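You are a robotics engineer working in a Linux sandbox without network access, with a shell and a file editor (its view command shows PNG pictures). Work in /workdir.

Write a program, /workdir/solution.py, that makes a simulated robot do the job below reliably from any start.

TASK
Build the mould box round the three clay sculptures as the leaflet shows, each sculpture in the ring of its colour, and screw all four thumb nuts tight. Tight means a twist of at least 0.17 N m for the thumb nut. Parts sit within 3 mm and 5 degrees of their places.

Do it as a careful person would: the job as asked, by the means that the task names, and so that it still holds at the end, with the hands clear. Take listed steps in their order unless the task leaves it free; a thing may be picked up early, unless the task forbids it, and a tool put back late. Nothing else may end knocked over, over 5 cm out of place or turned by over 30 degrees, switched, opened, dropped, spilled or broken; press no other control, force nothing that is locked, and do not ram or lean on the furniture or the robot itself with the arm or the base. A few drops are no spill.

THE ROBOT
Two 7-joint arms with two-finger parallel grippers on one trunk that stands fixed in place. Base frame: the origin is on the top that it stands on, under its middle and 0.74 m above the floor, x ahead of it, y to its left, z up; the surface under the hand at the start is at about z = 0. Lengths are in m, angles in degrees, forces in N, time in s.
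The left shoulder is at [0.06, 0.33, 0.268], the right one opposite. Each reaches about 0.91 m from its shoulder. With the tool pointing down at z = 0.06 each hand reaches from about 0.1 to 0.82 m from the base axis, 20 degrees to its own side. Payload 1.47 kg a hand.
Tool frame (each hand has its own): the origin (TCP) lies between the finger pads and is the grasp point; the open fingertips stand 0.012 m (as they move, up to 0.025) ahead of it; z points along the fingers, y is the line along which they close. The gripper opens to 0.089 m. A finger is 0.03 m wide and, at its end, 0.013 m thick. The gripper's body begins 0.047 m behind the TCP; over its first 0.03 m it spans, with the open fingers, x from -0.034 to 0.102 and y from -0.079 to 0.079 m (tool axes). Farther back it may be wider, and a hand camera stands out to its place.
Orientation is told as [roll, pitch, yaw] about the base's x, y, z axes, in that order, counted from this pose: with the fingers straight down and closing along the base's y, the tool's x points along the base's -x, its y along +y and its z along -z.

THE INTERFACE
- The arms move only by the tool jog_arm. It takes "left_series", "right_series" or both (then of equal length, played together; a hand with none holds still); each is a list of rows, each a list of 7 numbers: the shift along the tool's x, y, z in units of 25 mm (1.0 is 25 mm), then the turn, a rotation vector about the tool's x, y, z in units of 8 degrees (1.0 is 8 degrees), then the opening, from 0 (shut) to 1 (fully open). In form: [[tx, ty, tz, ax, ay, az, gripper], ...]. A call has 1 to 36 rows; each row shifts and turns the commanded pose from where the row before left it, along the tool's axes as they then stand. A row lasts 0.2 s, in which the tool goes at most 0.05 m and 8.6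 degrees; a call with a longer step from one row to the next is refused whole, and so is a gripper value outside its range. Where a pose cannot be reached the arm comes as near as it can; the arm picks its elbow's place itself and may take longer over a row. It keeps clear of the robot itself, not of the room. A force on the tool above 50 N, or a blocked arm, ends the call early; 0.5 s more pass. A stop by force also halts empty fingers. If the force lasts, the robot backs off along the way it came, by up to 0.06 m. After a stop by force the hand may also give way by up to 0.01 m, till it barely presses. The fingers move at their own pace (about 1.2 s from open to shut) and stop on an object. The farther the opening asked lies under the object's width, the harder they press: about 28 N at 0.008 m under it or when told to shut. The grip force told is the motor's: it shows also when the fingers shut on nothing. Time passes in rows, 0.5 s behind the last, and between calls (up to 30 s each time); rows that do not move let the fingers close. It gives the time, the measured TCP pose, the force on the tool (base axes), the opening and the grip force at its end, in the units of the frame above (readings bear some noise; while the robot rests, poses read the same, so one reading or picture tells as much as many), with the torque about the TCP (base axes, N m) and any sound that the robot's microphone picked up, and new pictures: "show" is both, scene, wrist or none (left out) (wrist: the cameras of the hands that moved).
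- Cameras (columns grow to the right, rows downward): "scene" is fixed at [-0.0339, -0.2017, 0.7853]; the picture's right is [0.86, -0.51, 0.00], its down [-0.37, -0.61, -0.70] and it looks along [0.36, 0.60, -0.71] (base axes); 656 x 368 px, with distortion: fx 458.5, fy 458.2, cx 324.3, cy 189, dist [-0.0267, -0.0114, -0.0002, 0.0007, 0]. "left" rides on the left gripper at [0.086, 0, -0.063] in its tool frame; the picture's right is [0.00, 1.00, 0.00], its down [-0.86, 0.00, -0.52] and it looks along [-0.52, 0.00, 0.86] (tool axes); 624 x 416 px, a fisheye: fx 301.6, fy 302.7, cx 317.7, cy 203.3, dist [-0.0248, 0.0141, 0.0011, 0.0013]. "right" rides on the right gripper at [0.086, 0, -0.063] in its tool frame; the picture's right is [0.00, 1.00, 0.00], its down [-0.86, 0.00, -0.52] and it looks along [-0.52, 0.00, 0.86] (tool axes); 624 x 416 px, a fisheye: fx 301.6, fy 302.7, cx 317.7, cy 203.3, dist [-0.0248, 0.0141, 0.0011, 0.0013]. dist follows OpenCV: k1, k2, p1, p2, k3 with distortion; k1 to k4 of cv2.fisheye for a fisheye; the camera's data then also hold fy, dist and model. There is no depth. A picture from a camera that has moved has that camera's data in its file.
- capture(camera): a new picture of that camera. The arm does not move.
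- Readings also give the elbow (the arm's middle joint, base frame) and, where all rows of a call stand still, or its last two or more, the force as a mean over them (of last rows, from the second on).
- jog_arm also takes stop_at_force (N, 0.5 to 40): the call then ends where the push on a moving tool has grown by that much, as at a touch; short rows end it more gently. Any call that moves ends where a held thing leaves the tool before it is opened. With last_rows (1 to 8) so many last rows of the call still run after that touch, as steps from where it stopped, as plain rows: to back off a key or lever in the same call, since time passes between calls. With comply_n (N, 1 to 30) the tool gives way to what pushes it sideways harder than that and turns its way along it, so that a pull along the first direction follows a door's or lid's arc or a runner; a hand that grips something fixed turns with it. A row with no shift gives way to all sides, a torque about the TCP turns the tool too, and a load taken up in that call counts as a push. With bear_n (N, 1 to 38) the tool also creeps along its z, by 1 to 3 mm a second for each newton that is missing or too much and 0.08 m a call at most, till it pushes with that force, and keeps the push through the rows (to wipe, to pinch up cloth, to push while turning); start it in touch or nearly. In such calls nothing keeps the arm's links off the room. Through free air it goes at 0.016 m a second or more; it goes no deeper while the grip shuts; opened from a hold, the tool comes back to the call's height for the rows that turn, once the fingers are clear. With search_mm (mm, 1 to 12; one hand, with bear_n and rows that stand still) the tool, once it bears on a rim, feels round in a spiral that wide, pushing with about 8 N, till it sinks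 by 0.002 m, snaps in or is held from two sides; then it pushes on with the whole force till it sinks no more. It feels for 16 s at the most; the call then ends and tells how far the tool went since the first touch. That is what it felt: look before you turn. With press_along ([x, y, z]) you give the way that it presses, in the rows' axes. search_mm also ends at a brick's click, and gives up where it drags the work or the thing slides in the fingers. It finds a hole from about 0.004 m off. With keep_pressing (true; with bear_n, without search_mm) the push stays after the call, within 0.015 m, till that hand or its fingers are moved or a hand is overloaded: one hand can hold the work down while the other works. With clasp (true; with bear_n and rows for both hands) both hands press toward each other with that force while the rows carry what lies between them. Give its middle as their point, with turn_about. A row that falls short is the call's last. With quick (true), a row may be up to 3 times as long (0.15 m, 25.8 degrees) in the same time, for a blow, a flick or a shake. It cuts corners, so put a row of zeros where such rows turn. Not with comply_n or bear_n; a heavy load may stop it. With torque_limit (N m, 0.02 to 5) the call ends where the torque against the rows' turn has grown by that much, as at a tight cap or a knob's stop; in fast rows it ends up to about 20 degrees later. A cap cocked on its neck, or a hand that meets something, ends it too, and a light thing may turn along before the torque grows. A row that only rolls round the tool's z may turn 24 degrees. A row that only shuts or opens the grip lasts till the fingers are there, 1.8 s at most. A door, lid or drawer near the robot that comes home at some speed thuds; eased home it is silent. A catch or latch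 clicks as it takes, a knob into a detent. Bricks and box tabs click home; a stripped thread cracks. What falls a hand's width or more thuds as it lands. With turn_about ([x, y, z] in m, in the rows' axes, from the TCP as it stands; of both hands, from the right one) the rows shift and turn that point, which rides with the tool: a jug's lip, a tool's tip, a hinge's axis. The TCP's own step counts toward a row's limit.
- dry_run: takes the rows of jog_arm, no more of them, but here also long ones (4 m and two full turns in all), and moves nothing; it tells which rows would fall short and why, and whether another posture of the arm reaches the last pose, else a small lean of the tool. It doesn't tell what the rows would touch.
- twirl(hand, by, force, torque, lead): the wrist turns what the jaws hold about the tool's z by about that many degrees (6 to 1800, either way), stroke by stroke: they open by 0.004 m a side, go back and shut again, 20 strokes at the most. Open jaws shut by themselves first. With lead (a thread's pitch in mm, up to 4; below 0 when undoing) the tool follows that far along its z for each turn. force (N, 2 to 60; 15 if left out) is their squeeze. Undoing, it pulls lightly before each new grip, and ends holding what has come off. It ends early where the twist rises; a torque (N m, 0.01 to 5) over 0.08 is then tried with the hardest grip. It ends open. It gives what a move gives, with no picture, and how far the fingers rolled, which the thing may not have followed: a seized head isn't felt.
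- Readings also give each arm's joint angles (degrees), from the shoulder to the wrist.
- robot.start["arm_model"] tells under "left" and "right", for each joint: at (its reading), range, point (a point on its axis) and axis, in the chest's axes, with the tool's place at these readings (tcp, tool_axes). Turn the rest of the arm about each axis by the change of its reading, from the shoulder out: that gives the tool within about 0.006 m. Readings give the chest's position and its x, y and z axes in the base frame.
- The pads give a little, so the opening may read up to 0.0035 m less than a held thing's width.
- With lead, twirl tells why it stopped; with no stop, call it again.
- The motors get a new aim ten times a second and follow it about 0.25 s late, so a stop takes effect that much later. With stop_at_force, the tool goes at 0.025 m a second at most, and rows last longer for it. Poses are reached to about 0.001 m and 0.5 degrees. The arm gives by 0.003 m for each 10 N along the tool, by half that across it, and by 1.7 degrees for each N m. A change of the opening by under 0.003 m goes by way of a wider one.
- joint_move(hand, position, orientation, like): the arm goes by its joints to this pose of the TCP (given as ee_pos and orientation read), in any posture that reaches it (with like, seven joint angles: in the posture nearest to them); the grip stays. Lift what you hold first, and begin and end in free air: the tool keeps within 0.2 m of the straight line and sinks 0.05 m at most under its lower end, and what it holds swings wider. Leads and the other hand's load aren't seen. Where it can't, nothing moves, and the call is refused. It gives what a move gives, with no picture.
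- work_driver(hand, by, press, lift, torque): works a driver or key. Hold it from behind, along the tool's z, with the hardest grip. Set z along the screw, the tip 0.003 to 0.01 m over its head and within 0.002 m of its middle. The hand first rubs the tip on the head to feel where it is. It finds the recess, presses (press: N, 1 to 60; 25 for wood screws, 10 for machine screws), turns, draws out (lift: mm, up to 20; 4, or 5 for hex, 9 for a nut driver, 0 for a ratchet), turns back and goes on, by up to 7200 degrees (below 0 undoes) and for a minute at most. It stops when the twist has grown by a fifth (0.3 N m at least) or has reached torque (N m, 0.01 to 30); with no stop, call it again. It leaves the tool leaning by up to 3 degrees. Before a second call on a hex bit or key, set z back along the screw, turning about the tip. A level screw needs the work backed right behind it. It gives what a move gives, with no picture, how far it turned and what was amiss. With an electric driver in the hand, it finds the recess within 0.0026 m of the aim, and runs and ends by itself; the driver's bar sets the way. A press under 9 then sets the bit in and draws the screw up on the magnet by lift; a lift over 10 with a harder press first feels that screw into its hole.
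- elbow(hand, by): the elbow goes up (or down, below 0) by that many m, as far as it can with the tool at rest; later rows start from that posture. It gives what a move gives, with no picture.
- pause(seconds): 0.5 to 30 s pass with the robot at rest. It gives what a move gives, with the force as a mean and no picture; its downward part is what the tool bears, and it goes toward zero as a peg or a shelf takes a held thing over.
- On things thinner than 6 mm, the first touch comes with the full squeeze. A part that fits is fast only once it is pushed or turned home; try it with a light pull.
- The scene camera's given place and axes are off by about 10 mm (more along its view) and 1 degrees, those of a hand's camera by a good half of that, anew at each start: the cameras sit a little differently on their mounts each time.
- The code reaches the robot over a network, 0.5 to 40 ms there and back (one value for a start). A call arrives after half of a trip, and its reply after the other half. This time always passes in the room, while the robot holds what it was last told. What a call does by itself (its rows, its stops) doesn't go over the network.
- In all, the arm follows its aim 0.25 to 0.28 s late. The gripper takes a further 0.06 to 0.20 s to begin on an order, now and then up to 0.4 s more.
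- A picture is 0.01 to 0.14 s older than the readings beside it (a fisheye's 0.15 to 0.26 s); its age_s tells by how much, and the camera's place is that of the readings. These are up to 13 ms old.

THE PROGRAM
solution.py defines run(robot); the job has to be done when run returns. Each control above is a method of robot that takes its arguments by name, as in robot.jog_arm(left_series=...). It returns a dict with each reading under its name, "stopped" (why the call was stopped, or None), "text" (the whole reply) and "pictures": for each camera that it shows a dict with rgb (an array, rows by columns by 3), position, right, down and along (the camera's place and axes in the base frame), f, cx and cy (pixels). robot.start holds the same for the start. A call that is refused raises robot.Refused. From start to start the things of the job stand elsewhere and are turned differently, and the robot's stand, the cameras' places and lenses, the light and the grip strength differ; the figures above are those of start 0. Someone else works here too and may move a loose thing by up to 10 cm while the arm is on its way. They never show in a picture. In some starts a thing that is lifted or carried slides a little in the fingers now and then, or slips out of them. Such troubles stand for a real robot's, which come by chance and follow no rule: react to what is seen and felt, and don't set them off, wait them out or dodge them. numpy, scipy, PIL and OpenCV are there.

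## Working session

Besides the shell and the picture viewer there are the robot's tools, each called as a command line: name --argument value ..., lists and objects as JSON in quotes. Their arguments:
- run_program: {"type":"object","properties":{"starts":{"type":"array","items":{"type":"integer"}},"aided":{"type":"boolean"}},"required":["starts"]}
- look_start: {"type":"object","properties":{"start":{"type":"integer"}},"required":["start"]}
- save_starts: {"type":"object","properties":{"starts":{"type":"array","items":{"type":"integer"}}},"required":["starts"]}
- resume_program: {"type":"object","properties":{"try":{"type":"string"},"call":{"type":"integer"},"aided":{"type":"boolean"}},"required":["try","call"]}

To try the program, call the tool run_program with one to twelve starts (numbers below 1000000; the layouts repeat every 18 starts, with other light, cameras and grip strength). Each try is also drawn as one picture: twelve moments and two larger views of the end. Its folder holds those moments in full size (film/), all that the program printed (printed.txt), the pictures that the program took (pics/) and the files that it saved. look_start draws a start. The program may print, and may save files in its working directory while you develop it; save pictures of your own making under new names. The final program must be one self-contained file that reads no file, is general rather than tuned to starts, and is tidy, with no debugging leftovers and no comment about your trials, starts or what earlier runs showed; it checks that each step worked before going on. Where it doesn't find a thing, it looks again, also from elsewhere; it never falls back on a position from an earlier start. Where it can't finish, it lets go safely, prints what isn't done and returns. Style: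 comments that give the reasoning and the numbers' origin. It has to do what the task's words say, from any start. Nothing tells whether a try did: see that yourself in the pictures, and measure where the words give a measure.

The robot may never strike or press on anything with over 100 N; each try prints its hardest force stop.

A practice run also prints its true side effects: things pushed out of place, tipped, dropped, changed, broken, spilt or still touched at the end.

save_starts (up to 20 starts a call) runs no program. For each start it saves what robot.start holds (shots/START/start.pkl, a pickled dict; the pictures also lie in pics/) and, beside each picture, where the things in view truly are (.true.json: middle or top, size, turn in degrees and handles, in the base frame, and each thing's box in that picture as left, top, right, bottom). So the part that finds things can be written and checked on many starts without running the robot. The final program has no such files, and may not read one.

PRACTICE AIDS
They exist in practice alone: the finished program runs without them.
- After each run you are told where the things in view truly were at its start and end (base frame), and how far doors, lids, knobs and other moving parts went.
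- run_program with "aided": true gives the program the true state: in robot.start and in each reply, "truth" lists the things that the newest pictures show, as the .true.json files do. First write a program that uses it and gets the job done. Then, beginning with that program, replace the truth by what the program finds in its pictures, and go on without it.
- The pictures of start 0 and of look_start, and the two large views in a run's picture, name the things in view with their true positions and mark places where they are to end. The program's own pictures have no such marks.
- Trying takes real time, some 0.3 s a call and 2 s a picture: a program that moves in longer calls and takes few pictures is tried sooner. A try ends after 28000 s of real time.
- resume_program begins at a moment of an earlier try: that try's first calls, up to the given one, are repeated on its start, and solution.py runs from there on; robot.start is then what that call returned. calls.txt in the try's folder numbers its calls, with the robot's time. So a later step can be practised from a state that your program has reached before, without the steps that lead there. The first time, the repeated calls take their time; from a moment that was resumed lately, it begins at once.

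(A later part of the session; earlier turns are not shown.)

```bash
cd /workdir/dev; cat src/a* src/b*
```

```text
import collections
import contextlib
import functools
import heapq
import itertools
import statistics

import cv2
import numpy as np
from scipy import fft, ndimage
from scipy.spatial.transform import Rotation

X, Y, Z = np.eye(3)


# ---------------------------------------------------------------- geometry

def turn(vector):
    """Rotation matrix of a rotation vector in degrees."""
    return cv2.Rodrigues(np.radians(np.asarray(vector, float)))[0]


def turn_vector(matrix):
    return Rotation.from_matrix(matrix).as_rotvec(degrees=True)


def pose(place=(0, 0, 0), yaw=0.0, axes=None):
    """4 x 4 pose from a place and either a yaw or a rotation matrix."""
    T = np.eye(4)
    T[:3, :3] = turn(yaw * Z) if axes is None else axes
    T[:3, 3] = place
    return T


def inverse(T):
    return pose(-T[:3, :3].T @ T[:3, 3], axes=T[:3, :3].T)


def apply(T, points):
    return np.asarray(points, float) @ T[:3, :3].T + T[:3, 3]


def shifted(T, by):
    return pose(T[:3, 3] + by, axes=T[:3, :3])


def yaw_of(T):
    return np.degrees(np.arctan2(T[1, 0], T[0, 0]))


def wrap(angle, period=360):
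    return (angle + period / 2) % period - period / 2


def norm(v):
    return np.sqrt(np.einsum("...i,...i", v, v))


def unit(v):
    return v / (norm(v)[..., None] + 1e-12)


def angle_between(a, b):
    return np.degrees(np.arccos(np.clip(unit(a) @ unit(b), -1, 1)))


def tilt_of(T):
    return angle_between(Z, T[:3, 2])


def pointing(axis):
    """The pose whose z is `axis` and whose x is level."""
    x = unit(np.cross(Z, axis) + 1e-6 * X)
    return pose(axes=np.c_[x, np.cross(axis, x), axis])


def directions(n):
    """n directions spread evenly over the sphere, by the golden angle."""
    z, a = np.linspace(1, -1, n), 2.39996 * np.arange(n)
    return np.c_[np.sqrt(1 - z * z) * np.cos(a), np.sqrt(1 - z * z) * np.sin(a), z]


def circle(radius, z, n=24, at=(0, 0)):
    a = np.linspace(0, 2 * np.pi, n, endpoint=False)
    return np.c_[at[0] + radius * np.cos(a), at[1] + radius * np.sin(a), np.full(n, z)]


def lathe(profile, n=24):
    """Points of a round body from its (radius, height) pairs."""
    return np.vstack([circle(r, z, n) for r, z in profile])


def corners(box, inset=(0, 0, 0)):
    """The eight corners of a box given as (low corner, high corner)."""
    return np.array(list(itertools.product(*zip(np.add(box[0], inset), np.subtract(box[1], inset)))), float)


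def along_loop(loop, spacing, shares=None):
    """Points about `spacing` apart on a closed polygon, with its direction at
    each. The sides get them by their lengths, or by the given shares."""
    sides = np.roll(loop, -1, axis=0) - loop
    shares = norm(sides) if shares is None else shares
    ends = np.cumsum(shares)
    n = int(np.clip(norm(sides).sum() / spacing, 24, 240))
    s = (np.arange(n) + 0.5) * ends[-1] / n
    i = np.searchsorted(ends, s)
    return loop[i] + sides[i] * (1 - (ends[i] - s) / shares[i])[:, None], unit(sides[i])


def silhouette(points, eye, spacing):
    """Outline of the convex body round `points` as seen from `eye`: points on
    it, and at each the outward direction square to the line of sight."""
    ahead = unit(points.mean(0) - eye)
    side = unit(np.cross(ahead, [0.31, 0.87, 0.38]))
    rays = points - eye
    flat = np.c_[rays @ side, rays @ np.cross(ahead, side)] / (rays @ ahead)[:, None]
    hull = cv2.convexHull(np.float32(flat * 1000), returnPoints=False).ravel()
    # Short sides get more than their share: the ends of a wall seen edge-on matter most.
    on, way = along_loop(points[hull], spacing, np.sqrt(norm(np.roll(flat[hull], -1, axis=0) - flat[hull])))
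    out = unit(np.cross(way, on - eye))
    return on, out * np.sign(np.sum(out * (on - points.mean(0))))


def crosses(box, start, ends, margin=0.0):
    """Which of the segments from `start` to `ends` pass through the box."""
    way = ends - start
    way = np.where(np.abs(way) < 1e-9, 1e-9, way)
    a = (np.array(box[0]) - margin - start) / way
    b = (np.array(box[1]) + margin - start) / way
    enter, leave = np.minimum(a, b).max(-1), np.maximum(a, b).min(-1)
    return (enter < leave) & (enter < 1) & (leave > 0)


def box_surface(box, spacing=2.5):
    low, high = np.array(box, float)
    lines = [np.linspace(a, b, int((b - a) / spacing) + 2) for a, b in zip(low, high)]
    grid = np.stack(np.meshgrid(*lines), -1).reshape(-1, 3)
    return grid[((grid == low) | (grid == high)).any(1)]


def lathe_surface(profile, spacing=2.5):
    """Points all over a round body, with its two ends closed."""
    line = np.array([(0, profile[0][1]), *profile, (0, profile[-1][1])], float)
    fine = [a + (b - a) * t for a, b in zip(line, line[1:])
            for t in np.linspace(0, 1, int(norm(b - a) / spacing) + 2)]
    return np.vstack([circle(r, z, int(2 * np.pi * r / spacing) + 4) for r, z in fine])


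# ---------------------------------------------------------------- the gripper

FULL_OPENING = 89.0
DOWN = np.diag([-1.0, 1.0, -1.0])      # tool axes at orientation zero
CAMERA_PLACE = np.array([86.0, 0, -63])
CAMERA_AXIS = unit(np.array([-0.52, 0, 0.86]))
# Boxes in the tool frame, measured from the side with the other hand's camera.
HAND_BODY = [((-27, -52, -150), (27, 52, -45)),         # motor housing
             ((-9, -85, -90), (9, 85, -44)),            # knuckles
             ((-58, -18, -120), (-27, 18, -75))]        # box on its back
HAND_CAMERA = ((27, -16, -125), (108, 16, -58))


def fingertip(opening):
    """How far the fingertips stand ahead of the TCP. They swing on 55 mm links,
    from 12 mm when open to 24.3 mm when shut."""
    return np.sqrt(55 ** 2 - (opening / 2 - 9) ** 2) - 30


def finger_boxes(opening, width=None):
    """Fingers and their links; with `width`, all they sweep in closing on it."""
    width = opening if width is None else width
    tip, boxes = fingertip(width), []
    for x, outer, z0, z1 in ((15.5, 14, tip - 50, tip), (14, 33, tip - 78, tip - 46)):
        boxes.append(((-x, width / 2, z0), (x, opening / 2 + outer, z1)))
        boxes.append(((-x, -opening / 2 - outer, z0), (x, -width / 2, z1)))
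    return boxes


@functools.lru_cache(maxsize=None)
def finger_points(opening, width):
    return np.vstack([box_surface(box, 5) for box in finger_boxes(opening, width)])


HAND_CORNERS = np.vstack([corners(box) for box in HAND_BODY + [HAND_CAMERA]])
HAND_POINTS = np.vstack([box_surface(box, 11) for box in HAND_BODY + [HAND_CAMERA]]
                        + [lathe_surface([(48, -290), (48, -150)], 16)])


# ---------------------------------------------------------------- the kit
# Sizes are the kit's own, measured with the calibrated hand camera. Each part's
# origin is the middle of its underside.

PLATE_TOP = 14.0
ROD_TOP = 114.0
ROD_RADIUS = 2.5
# Each rod with the turn that points its post's two grooves along the walls.
RODS = {(-78, -52): 0, (78, -52): 90, (78, 52): 180, (-78, 52): -90}
POST_TOP = PLATE_TOP + 80
FRAME_TOP = POST_TOP + 8
PEG_HEIGHT = 10.0
# Ring colour: its middle (where the peg is) and its radius.
RINGS = {"red": ((-38, 2), 23.35), "orange": ((16, -20), 15.33), "brown": ((42, 22), 15.33)}
RING_HEIGHT = 14.2
FUNNEL_HOLE, PIN_HOLE = (52, -26), (-52, 26)
STEM = 20.0                # funnel and pin reach this far below the frame's top
THREAD = 4.5               # height above the frame at which a nut meets the thread
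PITCH = 0.8                # M5
SLOT = 15.0                # depth of the rack's slots

# `tool` is the hand's pose in the part's frame, `opening` the gap it comes with.
Grasp = collections.namedtuple("Grasp", "tool width opening cost")


def pinches(middles, axes, width, reaches, play, cost=0.0):
    """Grasps that close along `axes` on a part `width` thick at `middles`, from
    every side, with the fingertips going `reaches` past that point. The first
    reach is the firmest; `play` is the gap left beside each finger."""
    grasps = []
    for middle, y, (rank, reach), angle in itertools.product(
            middles, axes, enumerate(reaches), np.arange(0, 360, 7.5)):
        z = turn(angle * y) @ (X if abs(y[2]) > 0.5 else -Z)
        tool = pose(middle + (reach - fingertip(width)) * z, axes=np.c_[np.cross(y, z), y, z])
        grasps.append(Grasp(tool, width, min(width + 2 * play, FULL_OPENING), cost + rank))
    return grasps


def round_pinches(height, width, reaches, play=8, cost=0.0):
    return pinches([(0, 0, height)], circle(1, 0, 24), width, reaches, play, cost)


def side_grip(middle, y, z, width):
    """A grasp that comes along z and closes along y, for the level right hand."""
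    tool = pose(middle + (12 - fingertip(width)) * z, axes=np.c_[np.cross(y, z), y, z])
    return Grasp(tool, width, width + 20, 0)


def rough_pinches(kind, T):
    """Grasps from any side on a part that lies at T, good only for moving it aside.
    Those with a corner of the pads let the hand lean further over a low part."""
    points, grasps = apply(T, kind.surface), []
    middle = points.mean(0)
    depth = np.clip(middle[2] - points[:, 2].min() - 3, 3, 10)
    for y in circle(1, 0, 48):
        along = (points - middle) @ y
        if np.ptp(along) < 75:
            grasps += pinches([middle + (along.min() + along.max()) / 2 * y], [y], round(np.ptp(along)),
                              [depth, 2], 5, 3)
    return [grasp._replace(tool=inverse(T) @ grasp.tool @ pose(x * X), cost=grasp.cost + abs(x) / 2)
            for grasp in grasps for x in (0, -9, 9)]


def half_turn(axis, height):
    """The pose that turns a part over about a level axis at this height."""
    return pose((0, 0, 2 * height), axes=turn(180 * unit(axis)))


def edge(points, way, eye):
    """Points of an edge running along `way`, and the direction across it."""
    return points, unit(np.cross(way, points - eye))


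def rim(at, radius, z, eye, n):
    return edge(circle(radius, z, n, at), np.cross(Z, circle(1, 0, n)), eye)


class Kind:
    """A sort of thing. `body` is the convex hull of what shows in its colour,
    a little inset for bevelled edges; `surface` is all of it, and `blocks` are
    boxes that hide what lies behind it."""

    same = [np.eye(4)]         # turns that leave it just as it was
    alike = [np.eye(4)]        # turns that leave only its outline as it was
    period = 360               # turn about its own z after which the outline repeats
    tilts = {}
    side_grip, flop = None, 90     # how the right hand takes it, and the roll that rights it when fallen

    def __init__(self, name, colour, body, surface, grasps=(), blocks=None):
        self.name, self.colour, self.body, self.surface = name, colour, body, surface
        self.grasps = grasps
        self.blocks = blocks or [(surface.min(0), surface.max(0))]
        self.middle = (body.min(0) + body.max(0)) / 2
        self.size = norm(np.ptp(surface, axis=0))

    def outline(self, eye, spacing):
        return silhouette(self.body, eye, spacing)

    def features(self, eye, spacing):
        """What a picture from `eye` should show, as (cue, points, across)."""
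        return [(self.colour, *self.outline(eye, spacing))]


class RoundKind(Kind):
    """`profile` is the main part, as (radius, height); it shows the kind's colour
    between the heights `coloured`. `foot` and `stalk` are narrower parts at its ends.
    `tilts` has each tilt at which it comes to rest on a flat, and from how much
    further over it settles back there."""

    same = [pose(yaw=yaw) for yaw in range(0, 360, 15)]
    period = 0

    def __init__(self, name, colour, profile, grasps, tilts, coloured=(-1, 99), foot=(), stalk=(), bore=0):
        self.shape = np.array([*foot, *profile, *stalk])
        super().__init__(name, colour, lathe(profile), lathe_surface(self.shape), grasps)
        self.tilts, self.coloured, self.bore = tilts, coloured, bore
        self.ends = [(cue, lathe(end)) for cue, end in (("step", foot), ("stalk", stalk)) if end]

    def features(self, eye, spacing):
        on, out = self.outline(eye, spacing)
        plain = (on[:, 2] < self.coloured[0]) | (on[:, 2] > self.coloured[1])
        found = [(self.colour, on[~plain], out[~plain]), ("step", on[plain], out[plain])]
        # The stalk's colour blurs away when it is under four pixels (1.3 spacings) wide.
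        found += [(cue, *silhouette(end, eye, spacing)) for cue, end in self.ends if cue != "stalk" or spacing < 3.8]
        for z, side in zip(self.shape[[0, -1], 1], (-1, 1)):
            if self.bore and side * unit(eye - z * Z)[2] > 0.5:
                found.append(("step", *rim((0, 0), self.bore, z, eye, 12)))
        shown = [self.shows(points, eye) for _, points, _ in found]
        return [(cue, points[these], out[these]) for (cue, points, out), these in zip(found, shown)]

    def shows(self, points, eye):
        """Which of its own points the part does not hide."""
        rays = points[:, None] + unit(eye - points)[:, None] * np.arange(2, self.size, 2)[:, None]
        radius = np.interp(rays[..., 2], self.shape[:, 1], self.shape[:, 0], 0, 0)
        return (norm(rays[..., :2]) > radius - 0.5).all(1)


class PostKind(Kind):
    """A post has a groove, 5.4 wide and 5 deep, in its +x and its +y face."""

    same = [np.eye(4), half_turn(X + Y, 40)]
    alike = [pose(yaw=yaw) for yaw in (0, 90, 180, 270)]
    period = 90
    side_grip = side_grip((0, 0, 9), Y, X, 22)

    def __init__(self):
        box, axes = ((-11, -11, 0), (11, 11, 80)), [X, Y, -X, -Y]
        grasps = (pinches([(0, 0, 64)], axes, 22, [14, 8, 3], 7)
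                  + pinches([(0, 0, z) for z in (48, 32, 16)], axes, 22, [8, 3], 7, 3))
        super().__init__("corner post", "dark", corners(box, (0.2, 0.2, 0.35)), box_surface(box), grasps)

    def features(self, eye, spacing):
        found = super().features(eye, spacing)
        ends = [z for z, faces in ((0, eye[2] < -20), (80, eye[2] > 100)) if faces]
        for out, side in ((X, Y), (Y, X)):
            lips = [11 * out + s * side for s in (-2.7, 2.7)]
            if unit(eye - self.middle - 11 * out) @ out > 0.35:
                points = np.array([lip + z * Z for lip in lips for z in range(8, 80, 8)])
                found.append(("step", *edge(points, Z, eye)))
            for z in ends:
                flanks = np.array([lip - depth * out + z * Z for lip in lips for depth in (1.5, 2.5, 3.5)])
                floor = np.array([6 * out + s * side + z * Z for s in (-1.5, 0, 1.5)])
                found += [("step", *edge(flanks, out, eye)), ("step", *edge(floor, side, eye))]
        return found


class WallKind(Kind):
    """Walls are pinched by their faces; one that lies flat, across its edges."""

    same = [np.eye(4), pose(yaw=180), half_turn(X, 40), half_turn(Y, 40)]
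    period = 180

    def __init__(self, name, colour, length):
        box, faces, end = ((-length / 2, -2.5, 0), (length / 2, 2.5, 80)), [Y, -Y], length / 2 - 14
        grasps = pinches([(0, 0, 70)], faces, 5, [12], 8)
        grasps += pinches([(x, 0, z) for x in (-24, 24) for z in (70, 10)] + [(0, 0, 10)], faces, 5, [12], 8, 3)
        grasps += pinches([(x, 0, z) for x in (-end, end) for z in (66, 14)], faces, 5, [10], 8, 6)
        grasps += pinches([(x, 0, 40) for x in (-end, 0, end)], [Z, -Z], 80, [4, 1.5, -0.5], 8, 8)
        super().__init__(name, colour, corners(box, (0.6, 0.08, 0.2)), box_surface(box), grasps)
        self.side_grip = side_grip((10 - length / 2, 0, 40), Y, X, 5)


class FrameKind(Kind):
    """The clamp frame also shows the edges of its window and of its holes."""

    alike = [np.eye(4), pose(yaw=180)]
    period = 180
    side_grip, flop = side_grip((0, -52, 4), Z, Y, 8), 180
    WINDOW = np.array([(-66, -40), (-66, 14), (-40, 14), (-40, 40),
                       (66, 40), (66, -14), (38, -14), (38, -40)], float)
    HOLES = {FUNNEL_HOLE: 6.0, PIN_HOLE: 3.5, **{rod: 3.3 for rod in RODS}}

    def __init__(self):
        bars = [((-90, -64, 0), (90, -40, 8)), ((-90, 40, 0), (90, 64, 8)),
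                ((-90, -40, 0), (-66, 40, 8)), ((66, -40, 0), (90, 40, 8)),
                ((-66, 14, 0), (-40, 40, 8)), ((38, -40, 0), (66, -14, 8))]
        grasps = pinches([(0, 52, 4), (0, -52, 4)], [Y, -Y], 24, [6, 2], 9)
        grasps += pinches([(78, 13, 4), (-78, -13, 4)], [X, -X], 24, [6, 2], 9, 5)
        super().__init__("clamp frame", "pink", corners(((-90, -64, 0), (90, 64, 8))),
                         np.vstack([box_surface(bar) for bar in bars]), grasps, bars)

    def outline(self, eye, spacing):
        outer, outer_out = silhouette(self.body, eye, spacing)
        on, way = along_loop(np.c_[self.WINDOW, np.zeros(8)], spacing)
        out = np.cross(way, Z)
        # A window side that faces the eye ends at its far edge, others at the near one.
        on[:, 2] = 8 * ((np.sum(out * (eye - on), axis=1) > 0) != (eye[2] > 4))
        return np.vstack([outer, on]), np.vstack([outer_out, out])

    def features(self, eye, spacing):
        return super().features(eye, spacing) + [
            ("step", *rim(at, radius, 8 * (eye[2] > 4), eye, 8 if at in RODS else 32))
            for at, radius in self.HOLES.items()]


class BaseKind(Kind):
    """The base shows its plate's upper edge, the rods and the rings."""

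    alike = [np.eye(4), pose(yaw=180)]
    period = 180
    EDGE = np.array([(-1, -1, 0), (1, -1, 0), (1, 1, 0), (-1, 1, 0)]) * (103, 76.85, 0)

    def __init__(self):
        plate = ((-103, -77, 0), (103, 77, PLATE_TOP))
        rods = [((x - 2.5, y - 2.5, PLATE_TOP), (x + 2.5, y + 2.5, ROD_TOP)) for x, y in RODS]
        pegs = [((x - 3, y - 3, PLATE_TOP), (x + 3, y + 3, PLATE_TOP + PEG_HEIGHT))
                for (x, y), _ in RINGS.values()]
        super().__init__("base", "steel", corners(plate),
                         np.vstack([box_surface(box) for box in [plate] + rods + pegs]), blocks=[plate])

    def outline(self, eye, spacing):
        on, way = along_loop(self.EDGE, spacing)
        out = np.cross(way, Z)
        # The edge is chamfered, so it shows lower on the sides that face away.
        on[:, 2] = PLATE_TOP - np.where(np.sum(out * (eye - on), axis=1) > 0, 0.25, 1.2)
        return on, out

    def features(self, eye, spacing):
        on, out = self.outline(eye, spacing)
        rods = np.array([(x, y, z) for x, y in RODS for z in np.arange(ROD_TOP - 2, 25, -4)])
        return ([("step", *edge(on, np.cross(Z, out), eye)), ("rod", *edge(rods, Z, eye))]
                + [("ring", *rim(at, radius, RING_HEIGHT, eye, 32)) for at, radius in RINGS.values()])


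class StandKind(Kind):
    """A wooden stand. It is found by the parts that it `holds`, as (kind, pose),
    and followed by the far edges of its first box."""

    def __init__(self, name, boxes, holds):
        surface = np.vstack([box_surface(box) for box in boxes])
        super().__init__(name, None, surface, surface, blocks=boxes)
        self.holds = holds

    def features(self, eye, spacing):
        top = corners(self.blocks[0])[[1, 5, 7, 3]]
        on, way = along_loop(top, spacing)
        far = np.sum(np.cross(way, Z) * (eye - on), axis=1) < 0
        return [("step", *edge(on[far], way[far], eye))]


BASE, FRAME, POST = BaseKind(), FrameKind(), PostKind()
SHORT_WALL = WallKind("short wall", "amber", 91)
LONG_WALL = WallKind("long wall", "blue", 143)
ACORN = RoundKind("acorn", "tan",
                  [(10.5, 0.5), (13.2, 4.5), (13.8, 11), (13.1, 17), (12.4, 22), (10.5, 27), (8.4, 31.2),
                   (4.4, 35), (0.5, 37.7)], round_pinches(12, 27.5, [9, 6, 3]), {0: 15, 97: 30}, coloured=(15, 99))
PUMPKIN = RoundKind("pumpkin", "orange",
                    [(9.5, 0.4), (13.4, 4), (15.9, 8), (16.7, 14), (15.1, 20), (11.4, 24), (8, 25.2)],
                    round_pinches(14, 33.5, [10, 7, 4]), {0: 24, 90: 15, 136: 0}, stalk=[(2.6, 26.2), (2.5, 33)])
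COTTAGE = RoundKind("cottage", "red", [(26.1, 31.4), (25.7, 36), (24.1, 42), (19, 48), (9, 55)],
                    round_pinches(33, 51, [13, 8]), {0: 24, 80: 20, 180: 0}, foot=[(20, 0), (20.5, 8), (19, 20), (16, 31)])
NUT = RoundKind("thumb nut", "yellow", [(11.8, 4.7), (12, 6), (12, 12.6), (11.5, 14)],
                round_pinches(9.5, 24.5, [7.5, 4.5, 2], 7) + round_pinches(6.5, 24.5, [2.5], 7, 4),
                {0: 30, 42: 15, 90: 15, 180: 0}, foot=[(6.5, 0), (6.5, 4.6)], bore=2.4)
FUNNEL = RoundKind("funnel", "yellow", [(7.9, 18.8), (13, 31), (17.8, 41.2), (18.2, 48), (18.4, 54.1)],
                   round_pinches(50, 39, [11, 6]) + round_pinches(5, 10.6, [4], 8, 6),
                   {76: 30, 180: 0}, foot=[(5.3, 0), (5.3, 18.7)])
PIN = RoundKind("depth pin", "green", [(6.8, 20), (7.7, 21.5), (7.8, 36), (6.2, 38.1)],
                round_pinches(29, 16, [8, 4, 1]), {90: 30, 180: 0}, coloured=(0, 37), foot=[(2, 0), (2.9, 1.2), (2.9, 19.9)])

TRAY = StandKind("tray", [((-100, -90, 0), (100, 90, 8)), ((-50, -80, 8), (-20, -50, 30)), ((32, -78, 8), (58, -52, 30))],
                 [(POST, pose((x, 65, 8))) for x in (-78, -26, 26, 78)]
                 + [(NUT, pose((x, 2, 8))) for x in (-84, -27, 30, 87)]
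                 + [(FUNNEL, pose((-34.5, -64.5, 12))), (PIN, pose((45.5, -64.5, 12)))])
RACK = StandKind("rack", [((-84.8, -78.2, 0), (84.8, 78.2, 20))],
                 [(kind, pose((0, y, 5))) for kind, y in
                  ((SHORT_WALL, -63), (SHORT_WALL, -21), (LONG_WALL, 21), (LONG_WALL, 63))])
TRESTLE = StandKind("trestle", [((-34, -66, 0), (-22, 66, 14)), ((22, -66, 0), (34, 66, 14))],
                    [(FRAME, pose((0, 0, 14)))])
# The robot's own: one under each shoulder and one under the scene camera.
COLUMN = Kind("column", None, *[lathe_surface([(72, 340)], 1.5)] * 2, blocks=[((-60, -60, 0), (60, 60, 340))])
```

```bash
cd /workdir/dev; cat src/c*
```

```text
# ---------------------------------------------------------------- pictures

def ramp(value, low, high):
    return np.clip((value - low) / (high - low), 0, 1)


# How much a pixel is of each colour, from a = log(R/G), b = log(B/G) and
# v = log(R), all relative to the table top. The limits lie midway between each
# part and what it may be seen against (table 0, 0; wood 0.16, -0.25).
COLOURS = {
    "steel": lambda a, b, v: ramp(b - a, 0.035, 0.085) * ramp(b - a, 0.3, 0.2) * ramp(v, -1.1, -0.8),
    "pink": lambda a, b, v: ramp(a, 0.2, 0.42) * ramp(b, 0.1, 0.24),
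    "red": lambda a, b, v: ramp(a, 0.3, 0.6) * ramp(b, -0.4, -0.2) * ramp(b, 0.25, 0.1),
    "orange": lambda a, b, v: ramp(a, 0.3, 0.46) * ramp(b, -0.2, -0.4),
    "tan": lambda a, b, v: (ramp(a, 0.1, 0.2) * ramp(a, 0.46, 0.36)
                            * ramp(b, -0.22, -0.38) * ramp(b, -0.95, -0.7)),
    "amber": lambda a, b, v: ramp(a, 0.19, 0.32) * ramp(b, 0.1, 0.0) * ramp(b + a, -0.5, -0.25),
    "blue": lambda a, b, v: ramp(b - a, 0.17, 0.33) * ramp(b, 0.08, 0.18) * ramp(a, 0.0, -0.08),
    "green": lambda a, b, v: ramp(a, -0.2, -0.5) * ramp(b, -0.1, -0.3),
    "stalk": lambda a, b, v: ramp(a, 0.1, -0.12) * ramp(b, -0.08, -0.25),
    "yellow": lambda a, b, v: ramp(b, -0.5, -0.85) * ramp(a + 0.1 * b, 0.42, 0.3) * ramp(a, -0.1, 0.05),
    "dark": lambda a, b, v: ramp(v, -0.6, -1.0) * ramp(b - a, -0.3, -0.12) * ramp(b - a, 0.5, 0.3),
    "bare": lambda a, b, v: ramp(np.hypot(a, b), 0.11, 0.07) * ramp(v, -0.6, -0.4),
}


class View:
    """One picture of a hand camera, with the hand as it stood."""

    def __init__(self, picture, mount, tool, opening):
        self.rgb = picture["rgb"].astype(np.float32)
        u, _, vt = np.linalg.svd(np.array([picture[k] for k in ("right", "down", "along")]).T)
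        self.given = pose(np.array(picture["position"]) * 1000, axes=u @ vt)
        self.focal = np.array([picture["f"], picture["fy"]])
        self.centre = np.array([picture["cx"], picture["cy"]])
        self.lens = np.array(picture["dist"])
        self.tool, self.opening = tool, opening
        self.remount(mount)
        self.maps = {}

    def remount(self, mount):
        """Applies the correction for how the camera really sits on the hand."""
        self.camera = self.given @ mount
        self.eye = self.camera[:3, 3]

    def project(self, points):
        q = (points - self.eye) @ self.camera[:3, :3]
        r = np.hypot(q[..., 0], q[..., 1]) + 1e-9
        t = np.arctan2(r, q[..., 2])
        t2, k = t * t, self.lens
        bent = t * (1 + t2 * (k[0] + t2 * (k[1] + t2 * (k[2] + t2 * k[3]))))
        return q[..., :2] * (bent / r)[..., None] * self.focal + self.centre

    def pixel_size(self, point):
        return norm(point - self.eye) / self.focal[0]

    @staticmethod
    def sample(image, uv):
        """Image values at any array of pixel places; 0 outside the picture."""
        flat = uv.reshape(-1, 2).astype(np.float32)
        padded = np.zeros((len(flat) // 1024 + 1, 1024, 2), np.float32)
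        padded.reshape(-1, 2)[:len(flat)] = flat
        values = cv2.remap(image, padded, None, cv2.INTER_LINEAR)
        return values.reshape(-1, *image.shape[2:])[:len(flat)].reshape(uv.shape[:-1] + image.shape[2:])

    def cover(self, mask, points, grow):
        """Blanks in `mask` what the convex body round the points covers."""
        hull = cv2.convexHull(np.int32(np.round(self.project(points))))
        cv2.fillConvexPoly(mask, hull, 0)
        cv2.polylines(mask, [hull], True, 0, 2 * grow + 1)

    def open(self):
        """1 where the picture shows the room, 0 at its rim and on the fingers."""
        mask = np.zeros(self.rgb.shape[:2], np.float32)
        # The fisheye's black corners begin 330 px from the middle.
        cv2.circle(mask, np.int32(self.centre).tolist(), 315, 1, -1)
        mask[:4] = mask[-4:] = mask[:, :4] = mask[:, -4:] = 0
        for box in finger_boxes(self.opening):
            self.cover(mask, apply(self.tool, box_surface(box, 10)), 2)
        return mask

    def clear(self, points, hiders=()):
        """Which points are in plain sight and not behind a (kind, pose) hider."""
        free = self.sample(self.open, self.project(points)) > 0.99
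        # Stop 3 mm short, so that a thing is not hidden by what it rests on.
        ends = points + 3 * unit(self.eye - points)
        for kind, where in hiders:
            back = inverse(where)
            eye, own = apply(back, self.eye), apply(back, ends)
            for box in kind.blocks:
                free &= ~crosses(box, eye, own, 1.0)
        return free

    def chroma(self):
        """a, b and v of COLOURS. The table's colour is the commonest pale one
        where the table must be; it lies near (0.02, -0.1) in every light."""
        logs = np.log(cv2.GaussianBlur(self.rgb, (0, 0), 0.6) + 1)
        spots = np.mgrid[0:520:8, -700:800:8, 0:1].reshape(3, -1).T.astype(float)
        seen = self.sample(logs, self.project(spots[self.clear(spots)]))
        tint = seen[:, ::2] - seen[:, 1:2]
        pale = (norm(tint - (0.02, -0.1)) < 0.17) & (seen[:, 1] > np.log(70))
        white, level = np.array([0.02, -0.1]), np.log(140)
        if pale.sum() > 30:
            tint, levels = tint[pale], seen[pale, 1]
            trial = tint[::len(tint) // 200 + 1]
            white = trial[(norm(trial[:, None] - tint) < 0.025).sum(1).argmax()]
            near = norm(tint - white) < 0.03
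            white, level = tint[near].mean(0), np.median(levels[near])
        red, green, blue = np.moveaxis(logs, -1, 0)
        return red - green - white[0], blue - green - white[1], red - level - white[0]

    def colour(self, name):
        if name not in self.maps:
            self.maps[name] = COLOURS[name](*self.chroma).astype(np.float32)
        return self.maps[name]

    def measure(self, cue, points, outward, reach):
        """Looks up to `reach` px to both sides of each point for its cue.
        Returns where it is, the direction looked along, and whether found."""
        uv = self.project(points)
        across = unit(self.project(points + 0.2 * outward) - uv)
        s = np.arange(-reach - 8, reach + 8.01, 0.5)
        line = uv[:, None] + s[:, None] * across[:, None]
        rgb = self.sample(self.rgb, line)
        rows, near = np.arange(len(uv)), np.abs(s) <= reach
        slope = np.gradient(rgb, axis=1)
        if cue == "ring":
            # A thin line that is darker than the steel in blue.
            blue = rgb[..., 2]
            beside = np.minimum(np.roll(blue, 7, 1), np.roll(blue, -7, 1))
            fine = 1 - blue / (beside + 1)
            score, least = fine, 0.1
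        elif cue == "rod":
            # Two steps one rod's width apart, of whatever shade.
            half = (ROD_RADIUS / self.pixel_size(points) * 2)[:, None]
            index = np.arange(len(s), dtype=np.float32)
            steps = norm(slope).astype(np.float32)
            sides = [self.sample(steps, np.stack(np.broadcast_arrays(index + h, rows[:, None]), -1))
                     for h in (-half, half)]
            score = fine = np.sqrt(sides[0] * sides[1])
            least = 2.0
        elif cue == "step":
            score = fine = norm(slope)
            least = 2.0
        else:
            share = self.sample(self.colour(cue), line)
            score = sum(np.roll(share, k, 1) - np.roll(share, -k, 1) for k in range(2, 6)) / 4
            least = 0.35
        best = np.argmax(np.where(near, score * (1 - 0.3 * np.abs(s) / reach), -9), axis=1)
        if cue in COLOURS:
            # The colour's limit is biased by blur; the steepest change is not.
            change = unit(rgb[rows, best + 5] - rgb[rows, best - 5])
            fine = np.sum(slope * change[:, None], axis=-1)
        fine = np.where(np.abs(s - s[best, None]) <= 2, fine, 0)
        weight = np.maximum(fine - 0.55 * fine.max(1, keepdims=True), 0) + 1e-9 * (s == s[best, None])
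        offset = (weight * s).sum(1) / weight.sum(1)
        return uv + offset[:, None] * across, across, score[rows, best] > least


# ---------------------------------------------------------------- finding things
# A group is a list of (kind, pose within the group) that moves as one.

# Spreads (mm along, degrees about the base's axes) that a fit may use.
ON_TABLE = (20, 20, 0, 0, 0, 20)
ANYHOW = (20, 20, 20, 20, 20, 20)

# `support` is the share of the visible points that agree with the pose.
Fit = collections.namedtuple("Fit", "pose support points")


def alone(kind):
    return [(kind, np.eye(4))]


def nudged(T, change, axes, pivot):
    """T shifted by change[:3] and turned by change[3:] about `pivot`, both in `axes`."""
    spin = turn(axes @ change[3:])
    return pose(pivot + axes @ change[:3] + spin @ (T[:3, 3] - pivot), axes=spin @ T[:3, :3])


class Sighting:
    """Where one picture shows the features of a group that is about at T."""

    def __init__(self, view, group, T, hiders, reach):
        placed = [(kind, T @ offset) for kind, offset in group]
        own, seen, across, by_colour = [np.zeros((0, 3))], [np.zeros((0, 2))], [np.zeros((0, 2))], []
        self.view, self.visible, self.coloured = view, 0, 0
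        # Close up, the parts' own roughness (0.55 mm) is more than a pixel.
        self.grain = max(1, 0.55 / view.pixel_size(apply(T, group[0][0].middle)))
        for i, (kind, where) in enumerate(placed):
            features = kind.features(apply(inverse(where), view.eye), 3 * view.pixel_size(where[:3, 3]))
            features = [feature for feature in features if len(feature[1])]
            if not features:
                continue
            cues = np.concatenate([[cue] * len(points) for cue, points, _ in features])
            points = apply(where, np.vstack([feature[1] for feature in features]))
            outward = np.vstack([feature[2] for feature in features]) @ where[:3, :3].T
            clear = view.clear(points, [*hiders, *placed[:i], *placed[i + 1:]])
            self.visible += clear.sum()
            for cue in np.unique(cues[clear]):
                these = clear & (cues == cue)
                uv, way, found = view.measure(cue, points[these], outward[these], reach * self.grain)
                own.append(apply(inverse(T), points[these][found]))
                seen.append(uv[found])
                across.append(way[found])
                by_colour += [cue in COLOURS] * found.sum()
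                self.coloured += (cue in COLOURS) * these.sum()
        self.own, self.seen, self.across = map(np.concatenate, (own, seen, across))
        self.by_colour = np.array(by_colour, bool)
        # The points of one thing share a bias of about 0.3 grains, so they count for 12 at most.
        self.weights = np.full(len(self.own), min(1, 12 * len(group) / (len(self.own) + 1e-9)))

    def misses(self, T):
        """How many grains each feature would be off with the group at T."""
        return np.sum((self.view.project(apply(T, self.own)) - self.seen) * self.across, axis=1) / self.grain


def robust_solve(misses, weights, x, spread, scale):
    """Gauss-Newton from x with Cauchy weights and a Gaussian prior round zero."""
    x, spread = np.array(x, float), np.array(spread, float)
    free = np.flatnonzero(spread)
    prior = 1 / spread[free] ** 2
    for _ in range(6 if len(free) else 0):
        r = misses(x)
        J = np.array([(misses(x + 0.01 * np.eye(len(x))[i]) - r) / 0.01 for i in free]).T
        w = weights / (1 + (r / scale) ** 2)
        x[free] -= np.linalg.solve(J.T @ (J * w[:, None]) + np.diag(prior), J.T @ (w * r) + prior * x[free])
    return x


def fit(views, group, T, hiders=(), spread=ON_TABLE, reaches=(6, 3, 2), about=None, change=(0,) * 6):
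    """Moves the pose T until the group's features lie on what the pictures
    show. `about` is the frame in which the spreads hold, `change` a first guess."""
    about = pose(apply(T, group[0][0].middle)) if about is None else about
    moved = functools.partial(nudged, T, axes=about[:3, :3], pivot=about[:3, 3])
    for reach in reaches:
        sightings = [Sighting(view, group, moved(np.array(change)), hiders, reach) for view in views]
        visible = sum(s.visible for s in sightings)
        if sum(len(s.own) for s in sightings) < 12:
            return Fit(T, 0.0, visible)

        def misses(change):
            return np.concatenate([s.misses(moved(change)) for s in sightings])

        change = robust_solve(misses, np.concatenate([s.weights for s in sightings]), change, spread, reach / 4)
    agree = [np.abs(s.misses(moved(change))) < 1.2 for s in sightings]
    # A wrong pose can look right from one side, so most pictures have to agree;
    # and there are steps of brightness everywhere, so the colours have to agree too.
    shares = [these.sum() / s.visible for these, s in zip(agree, sightings) if s.visible >= 20]
    coloured = sum(these[s.by_colour].sum() + 1 for these, s in zip(agree, sightings))
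    support = min(sum(these.sum() for these in agree) / visible, statistics.median_low(shares or [1]),
                  coloured / sum(s.coloured + 1 for s in sightings) + 0.15)
    return Fit(moved(change), support, visible)


def best_of(fits, doubt=lambda T: 0):
    """The best supported fit; one seen at only a few points counts for less."""
    return max(fits, key=lambda f: f.support * f.points / (f.points + 20) - doubt(f.pose),
               default=Fit(np.eye(4), 0.0, 0))


def calibrate(views, T):
    """Finds how the camera really sits on the hand, together with the base's
    pose, from pictures taken with the hand turned different ways."""
    def mount(x):
        return pose(x[:3], axes=turn(x[3:6]))

    def base(x):
        return nudged(T, np.r_[x[6:8], 0, 0, 0, x[8]], np.eye(3), T[:3, 3])

    def misses(x):
        for view in views:
            view.remount(mount(x))
        return np.concatenate([s.misses(base(x)) for s in sightings])

    # At first each picture is off in its own way, so each gets its own fit.
    group = alone(BASE)
    firsts = [fit([view], group, T, spread=(10, 10, 10, 1, 1, 3), reaches=(16, 10, 6, 3)) for view in views]
    sightings = [Sighting(view, group, first.pose, (), 2) for view, first in zip(views, firsts) if first.support > 0.5]
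    if len(sightings) < 3:
        return np.eye(4), Fit(T, 0.0, 0)
    x = np.zeros(9)
    for scale in (8, 1, 0.5):
        x = robust_solve(misses, 0.1, x, (8, 8, 8, 1, 1, 1, 20, 20, 10), scale)
        misses(x)
        sightings = [Sighting(view, group, base(x), (), 3) for view in views]
    return mount(x), fit(views, group, base(x), reaches=(2,))


class Table:
    """The pictures laid over a grid of the table, at any height."""

    CELL = 3.0
    SPOTS = np.moveaxis(np.mgrid[-105:645:CELL, -450:900:CELL, 0:1], 0, -1)[:, :, 0]

    def __init__(self, views):
        self.views = views

    def layer(self, colour, z, masks=None):
        """How much of the colour the pictures agree on at each spot. Only what
        really is at this height falls on the same spot in all of them."""
        total, count = 0, 0
        for view, mask in zip(self.views, masks or [view.open for view in self.views]):
            uv = view.project(self.SPOTS + z * Z)
            seen = view.sample(mask, uv)
            total, count = total + seen * view.sample(view.colour(colour), uv), count + seen
        return np.float32(total / np.maximum(count, min(2, len(self.views))))

    def search(self, group, most=4):
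        """Upright poses at which each member's outline from above has its
        colour inside and not outside, best first."""
        members = [(kind, offset) for kind, offset in group if kind.colour]
        marks = collections.defaultdict(list)
        for kind, offset in members:
            on, out = kind.outline(1e5 * Z, 3)
            key = kind.colour, round(np.median(apply(offset, on)[:, 2]))
            for gap, weight in ((-2.5, 1), (6, -0.8)):
                marks[key].append(np.c_[apply(offset, on + gap * out), np.full(len(on), weight / len(on))])
        layers = [(np.vstack(parts), fft.rfft2(self.layer(*key))) for key, parts in marks.items()]
        shape = self.SPOTS.shape[:2]
        best, best_yaw = np.zeros(shape), np.zeros(shape)
        for yaw in range(0, (group[0][0].period or 1) if len(group) == 1 else 360, 3):
            spectrum = 0
            for points, layer in layers:
                stencil = np.zeros(shape, np.float32)
                cells = np.round(apply(pose(yaw=yaw), points[:, :3])[:, :2] / self.CELL).astype(int)
                np.add.at(stencil, tuple(-cells.T), points[:, 3] / len(members))
                spectrum = spectrum + layer * fft.rfft2(stencil)
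            score = fft.irfft2(spectrum, shape)
            best_yaw[score > best] = yaw
            best = np.maximum(best, score)
        poses = []
        while len(poses) < most and best.max() > 0.15:
            cell = np.unravel_index(best.argmax(), shape)
            poses.append(pose(self.SPOTS[cell], best_yaw[cell]))
            best[norm(self.SPOTS - self.SPOTS[cell]) < 20] = 0
        return poses

    def lumps(self, kind, known):
        """Middles of the lumps of this kind's colour, at any height, that none
        of the `known` (kind, pose) accounts for."""
        masks = [view.open.copy() for view in self.views]
        for (view, mask), (other, where) in itertools.product(zip(self.views, masks), known):
            if other.colour == kind.colour:
                view.cover(mask, apply(where, other.surface[::9]), 2)
        heights = np.arange(2, 130, 4)
        solid = np.array([self.layer(kind.colour, z, masks) for z in heights]) > 0.45
        # Pictures in which something else is in the way have no say.
        level, row, column = np.nonzero(solid)
        points = self.SPOTS[row, column] + heights[level, None] * Z
        total, count = np.zeros(len(points)), np.zeros(len(points))
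        for view, mask in zip(self.views, masks):
            uv = view.project(points)
            seen = view.clear(points, known) * view.sample(mask, uv)
            total, count = total + seen * view.sample(view.colour(kind.colour), uv), count + seen
        solid[level, row, column] = total > 0.75 * np.maximum(count, 2)
        labels = ndimage.label(solid, np.ones((3, 3, 3)))[0][level, row, column]
        sizes = np.bincount(labels, minlength=1)
        return [points[labels == i].mean(0) for i in np.flatnonzero(sizes >= kind.size / 3) if i]


def outline_score(views, kind, T):
    """How well the outline has the kind's colour inside and another outside."""
    scores = []
    for view in views:
        on, out = kind.outline(apply(inverse(T), view.eye), kind.size / 10)
        inner, outer = (view.project(apply(T, on + gap * out)) for gap in (-2, 2 + kind.size / 30))
        colour = view.colour(kind.colour)
        match = view.sample(colour, inner) * (1 - 0.8 * view.sample(colour, outer))
        scores.append(match[view.sample(view.open, inner) > 0.99])
    scores = np.concatenate(scores)
    return scores.sum() / (len(scores) + 10)


def fits_anyhow(views, kind, middle, floor, known):
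    """Likely poses of a part that lies anyhow round `middle`, on something about
    `floor` high. Every attitude is tried, and the likeliest are fitted."""
    near = sorted(views, key=lambda view: -view.clear(middle + circle(15, 0), known).sum() / norm(view.eye - middle))

    def placed(T):
        """A trial in this attitude, and the same set down on the floor."""
        T = shifted(T, middle - apply(T, kind.middle))
        return T, shifted(T, (floor - apply(T, kind.surface[::5])[:, 2].min()) * Z)

    def likeliest(trials, count, spread):
        trials = sorted(trials, key=lambda T: -outline_score(near[:3], kind, T))[:count]
        fits = [fit(near[:4], alone(kind), T, known, spread, (12, 8, 5, 3)) for T in trials]
        return sorted(fits, key=lambda f: -f.support)

    trials = []
    for axis, yaw in itertools.product([*directions(60), *circle(1, 0, 18)], range(0, kind.period or 1, 15)):
        T, resting = placed(pointing(axis) @ pose(yaw=yaw))
        trials += [T, resting] if abs(resting[2, 3] - T[2, 3]) < 20 else [T]
    turns = [A @ B for A in kind.alike for B in (np.eye(4), half_turn(X, kind.middle[2]))]
    fits = [fit(views, alone(kind), f.pose @ A, known, ANYHOW, (4, 3, 2))
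            for f in likeliest(trials, 16, ANYHOW)[:3] for A in turns]
    for tilt in kind.tilts:
        yaws = range(0, 360 if tilt % 180 else 1, 20)
        best = likeliest([placed(pose(yaw=yaw) @ pose(axes=turn(tilt * X)))[1] for yaw in yaws], 18, ON_TABLE)[0]
        fits.append(fit(views, alone(kind), best.pose, known, ON_TABLE, (4, 3, 2)))
    return fits


def fit_held(view, kind, T, hiders):
    """Fits a part in the fingers that was at T. Between the pads it can only
    swing, or slide down; it is taken to have done so if that fits clearly better."""
    y = view.tool[:3, 1]
    x = unit(np.cross(y, Z))
    pads = pose(apply(view.tool, (fingertip(view.opening) - 9) * Z), axes=np.c_[x, y, np.cross(x, y)])
    group, loose = alone(kind), (1, 0.3, 8, 0.5, 10, 0.5)
    firm = fit([view], group, T, hiders, (0.7, 0.3, 0.7, 0.3, 0.3, 0.3), (4, 3, 2), pads)
    rough = [fit([view], group, T, hiders, loose, (8, 5), pads, (0, 0, -drop, 0, swing, 0))
             for drop in (0, 6, 14, 22) for swing in (0, -7, 7, -16, 16, -26, 26)]
    likely = rough[:1] + sorted(rough, key=lambda f: -f.support)[:3]
    slid = [fit([view], group, f.pose, hiders, loose, (3, 2), pads) for f in likely]

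    def doubt(P):
        moved = norm(apply(P, kind.body) - apply(firm.pose, kind.body)).max()
        return min(moved, 1) * 0.04 + min(moved, 25) * 0.003

    return best_of([firm, *slid], doubt)
```

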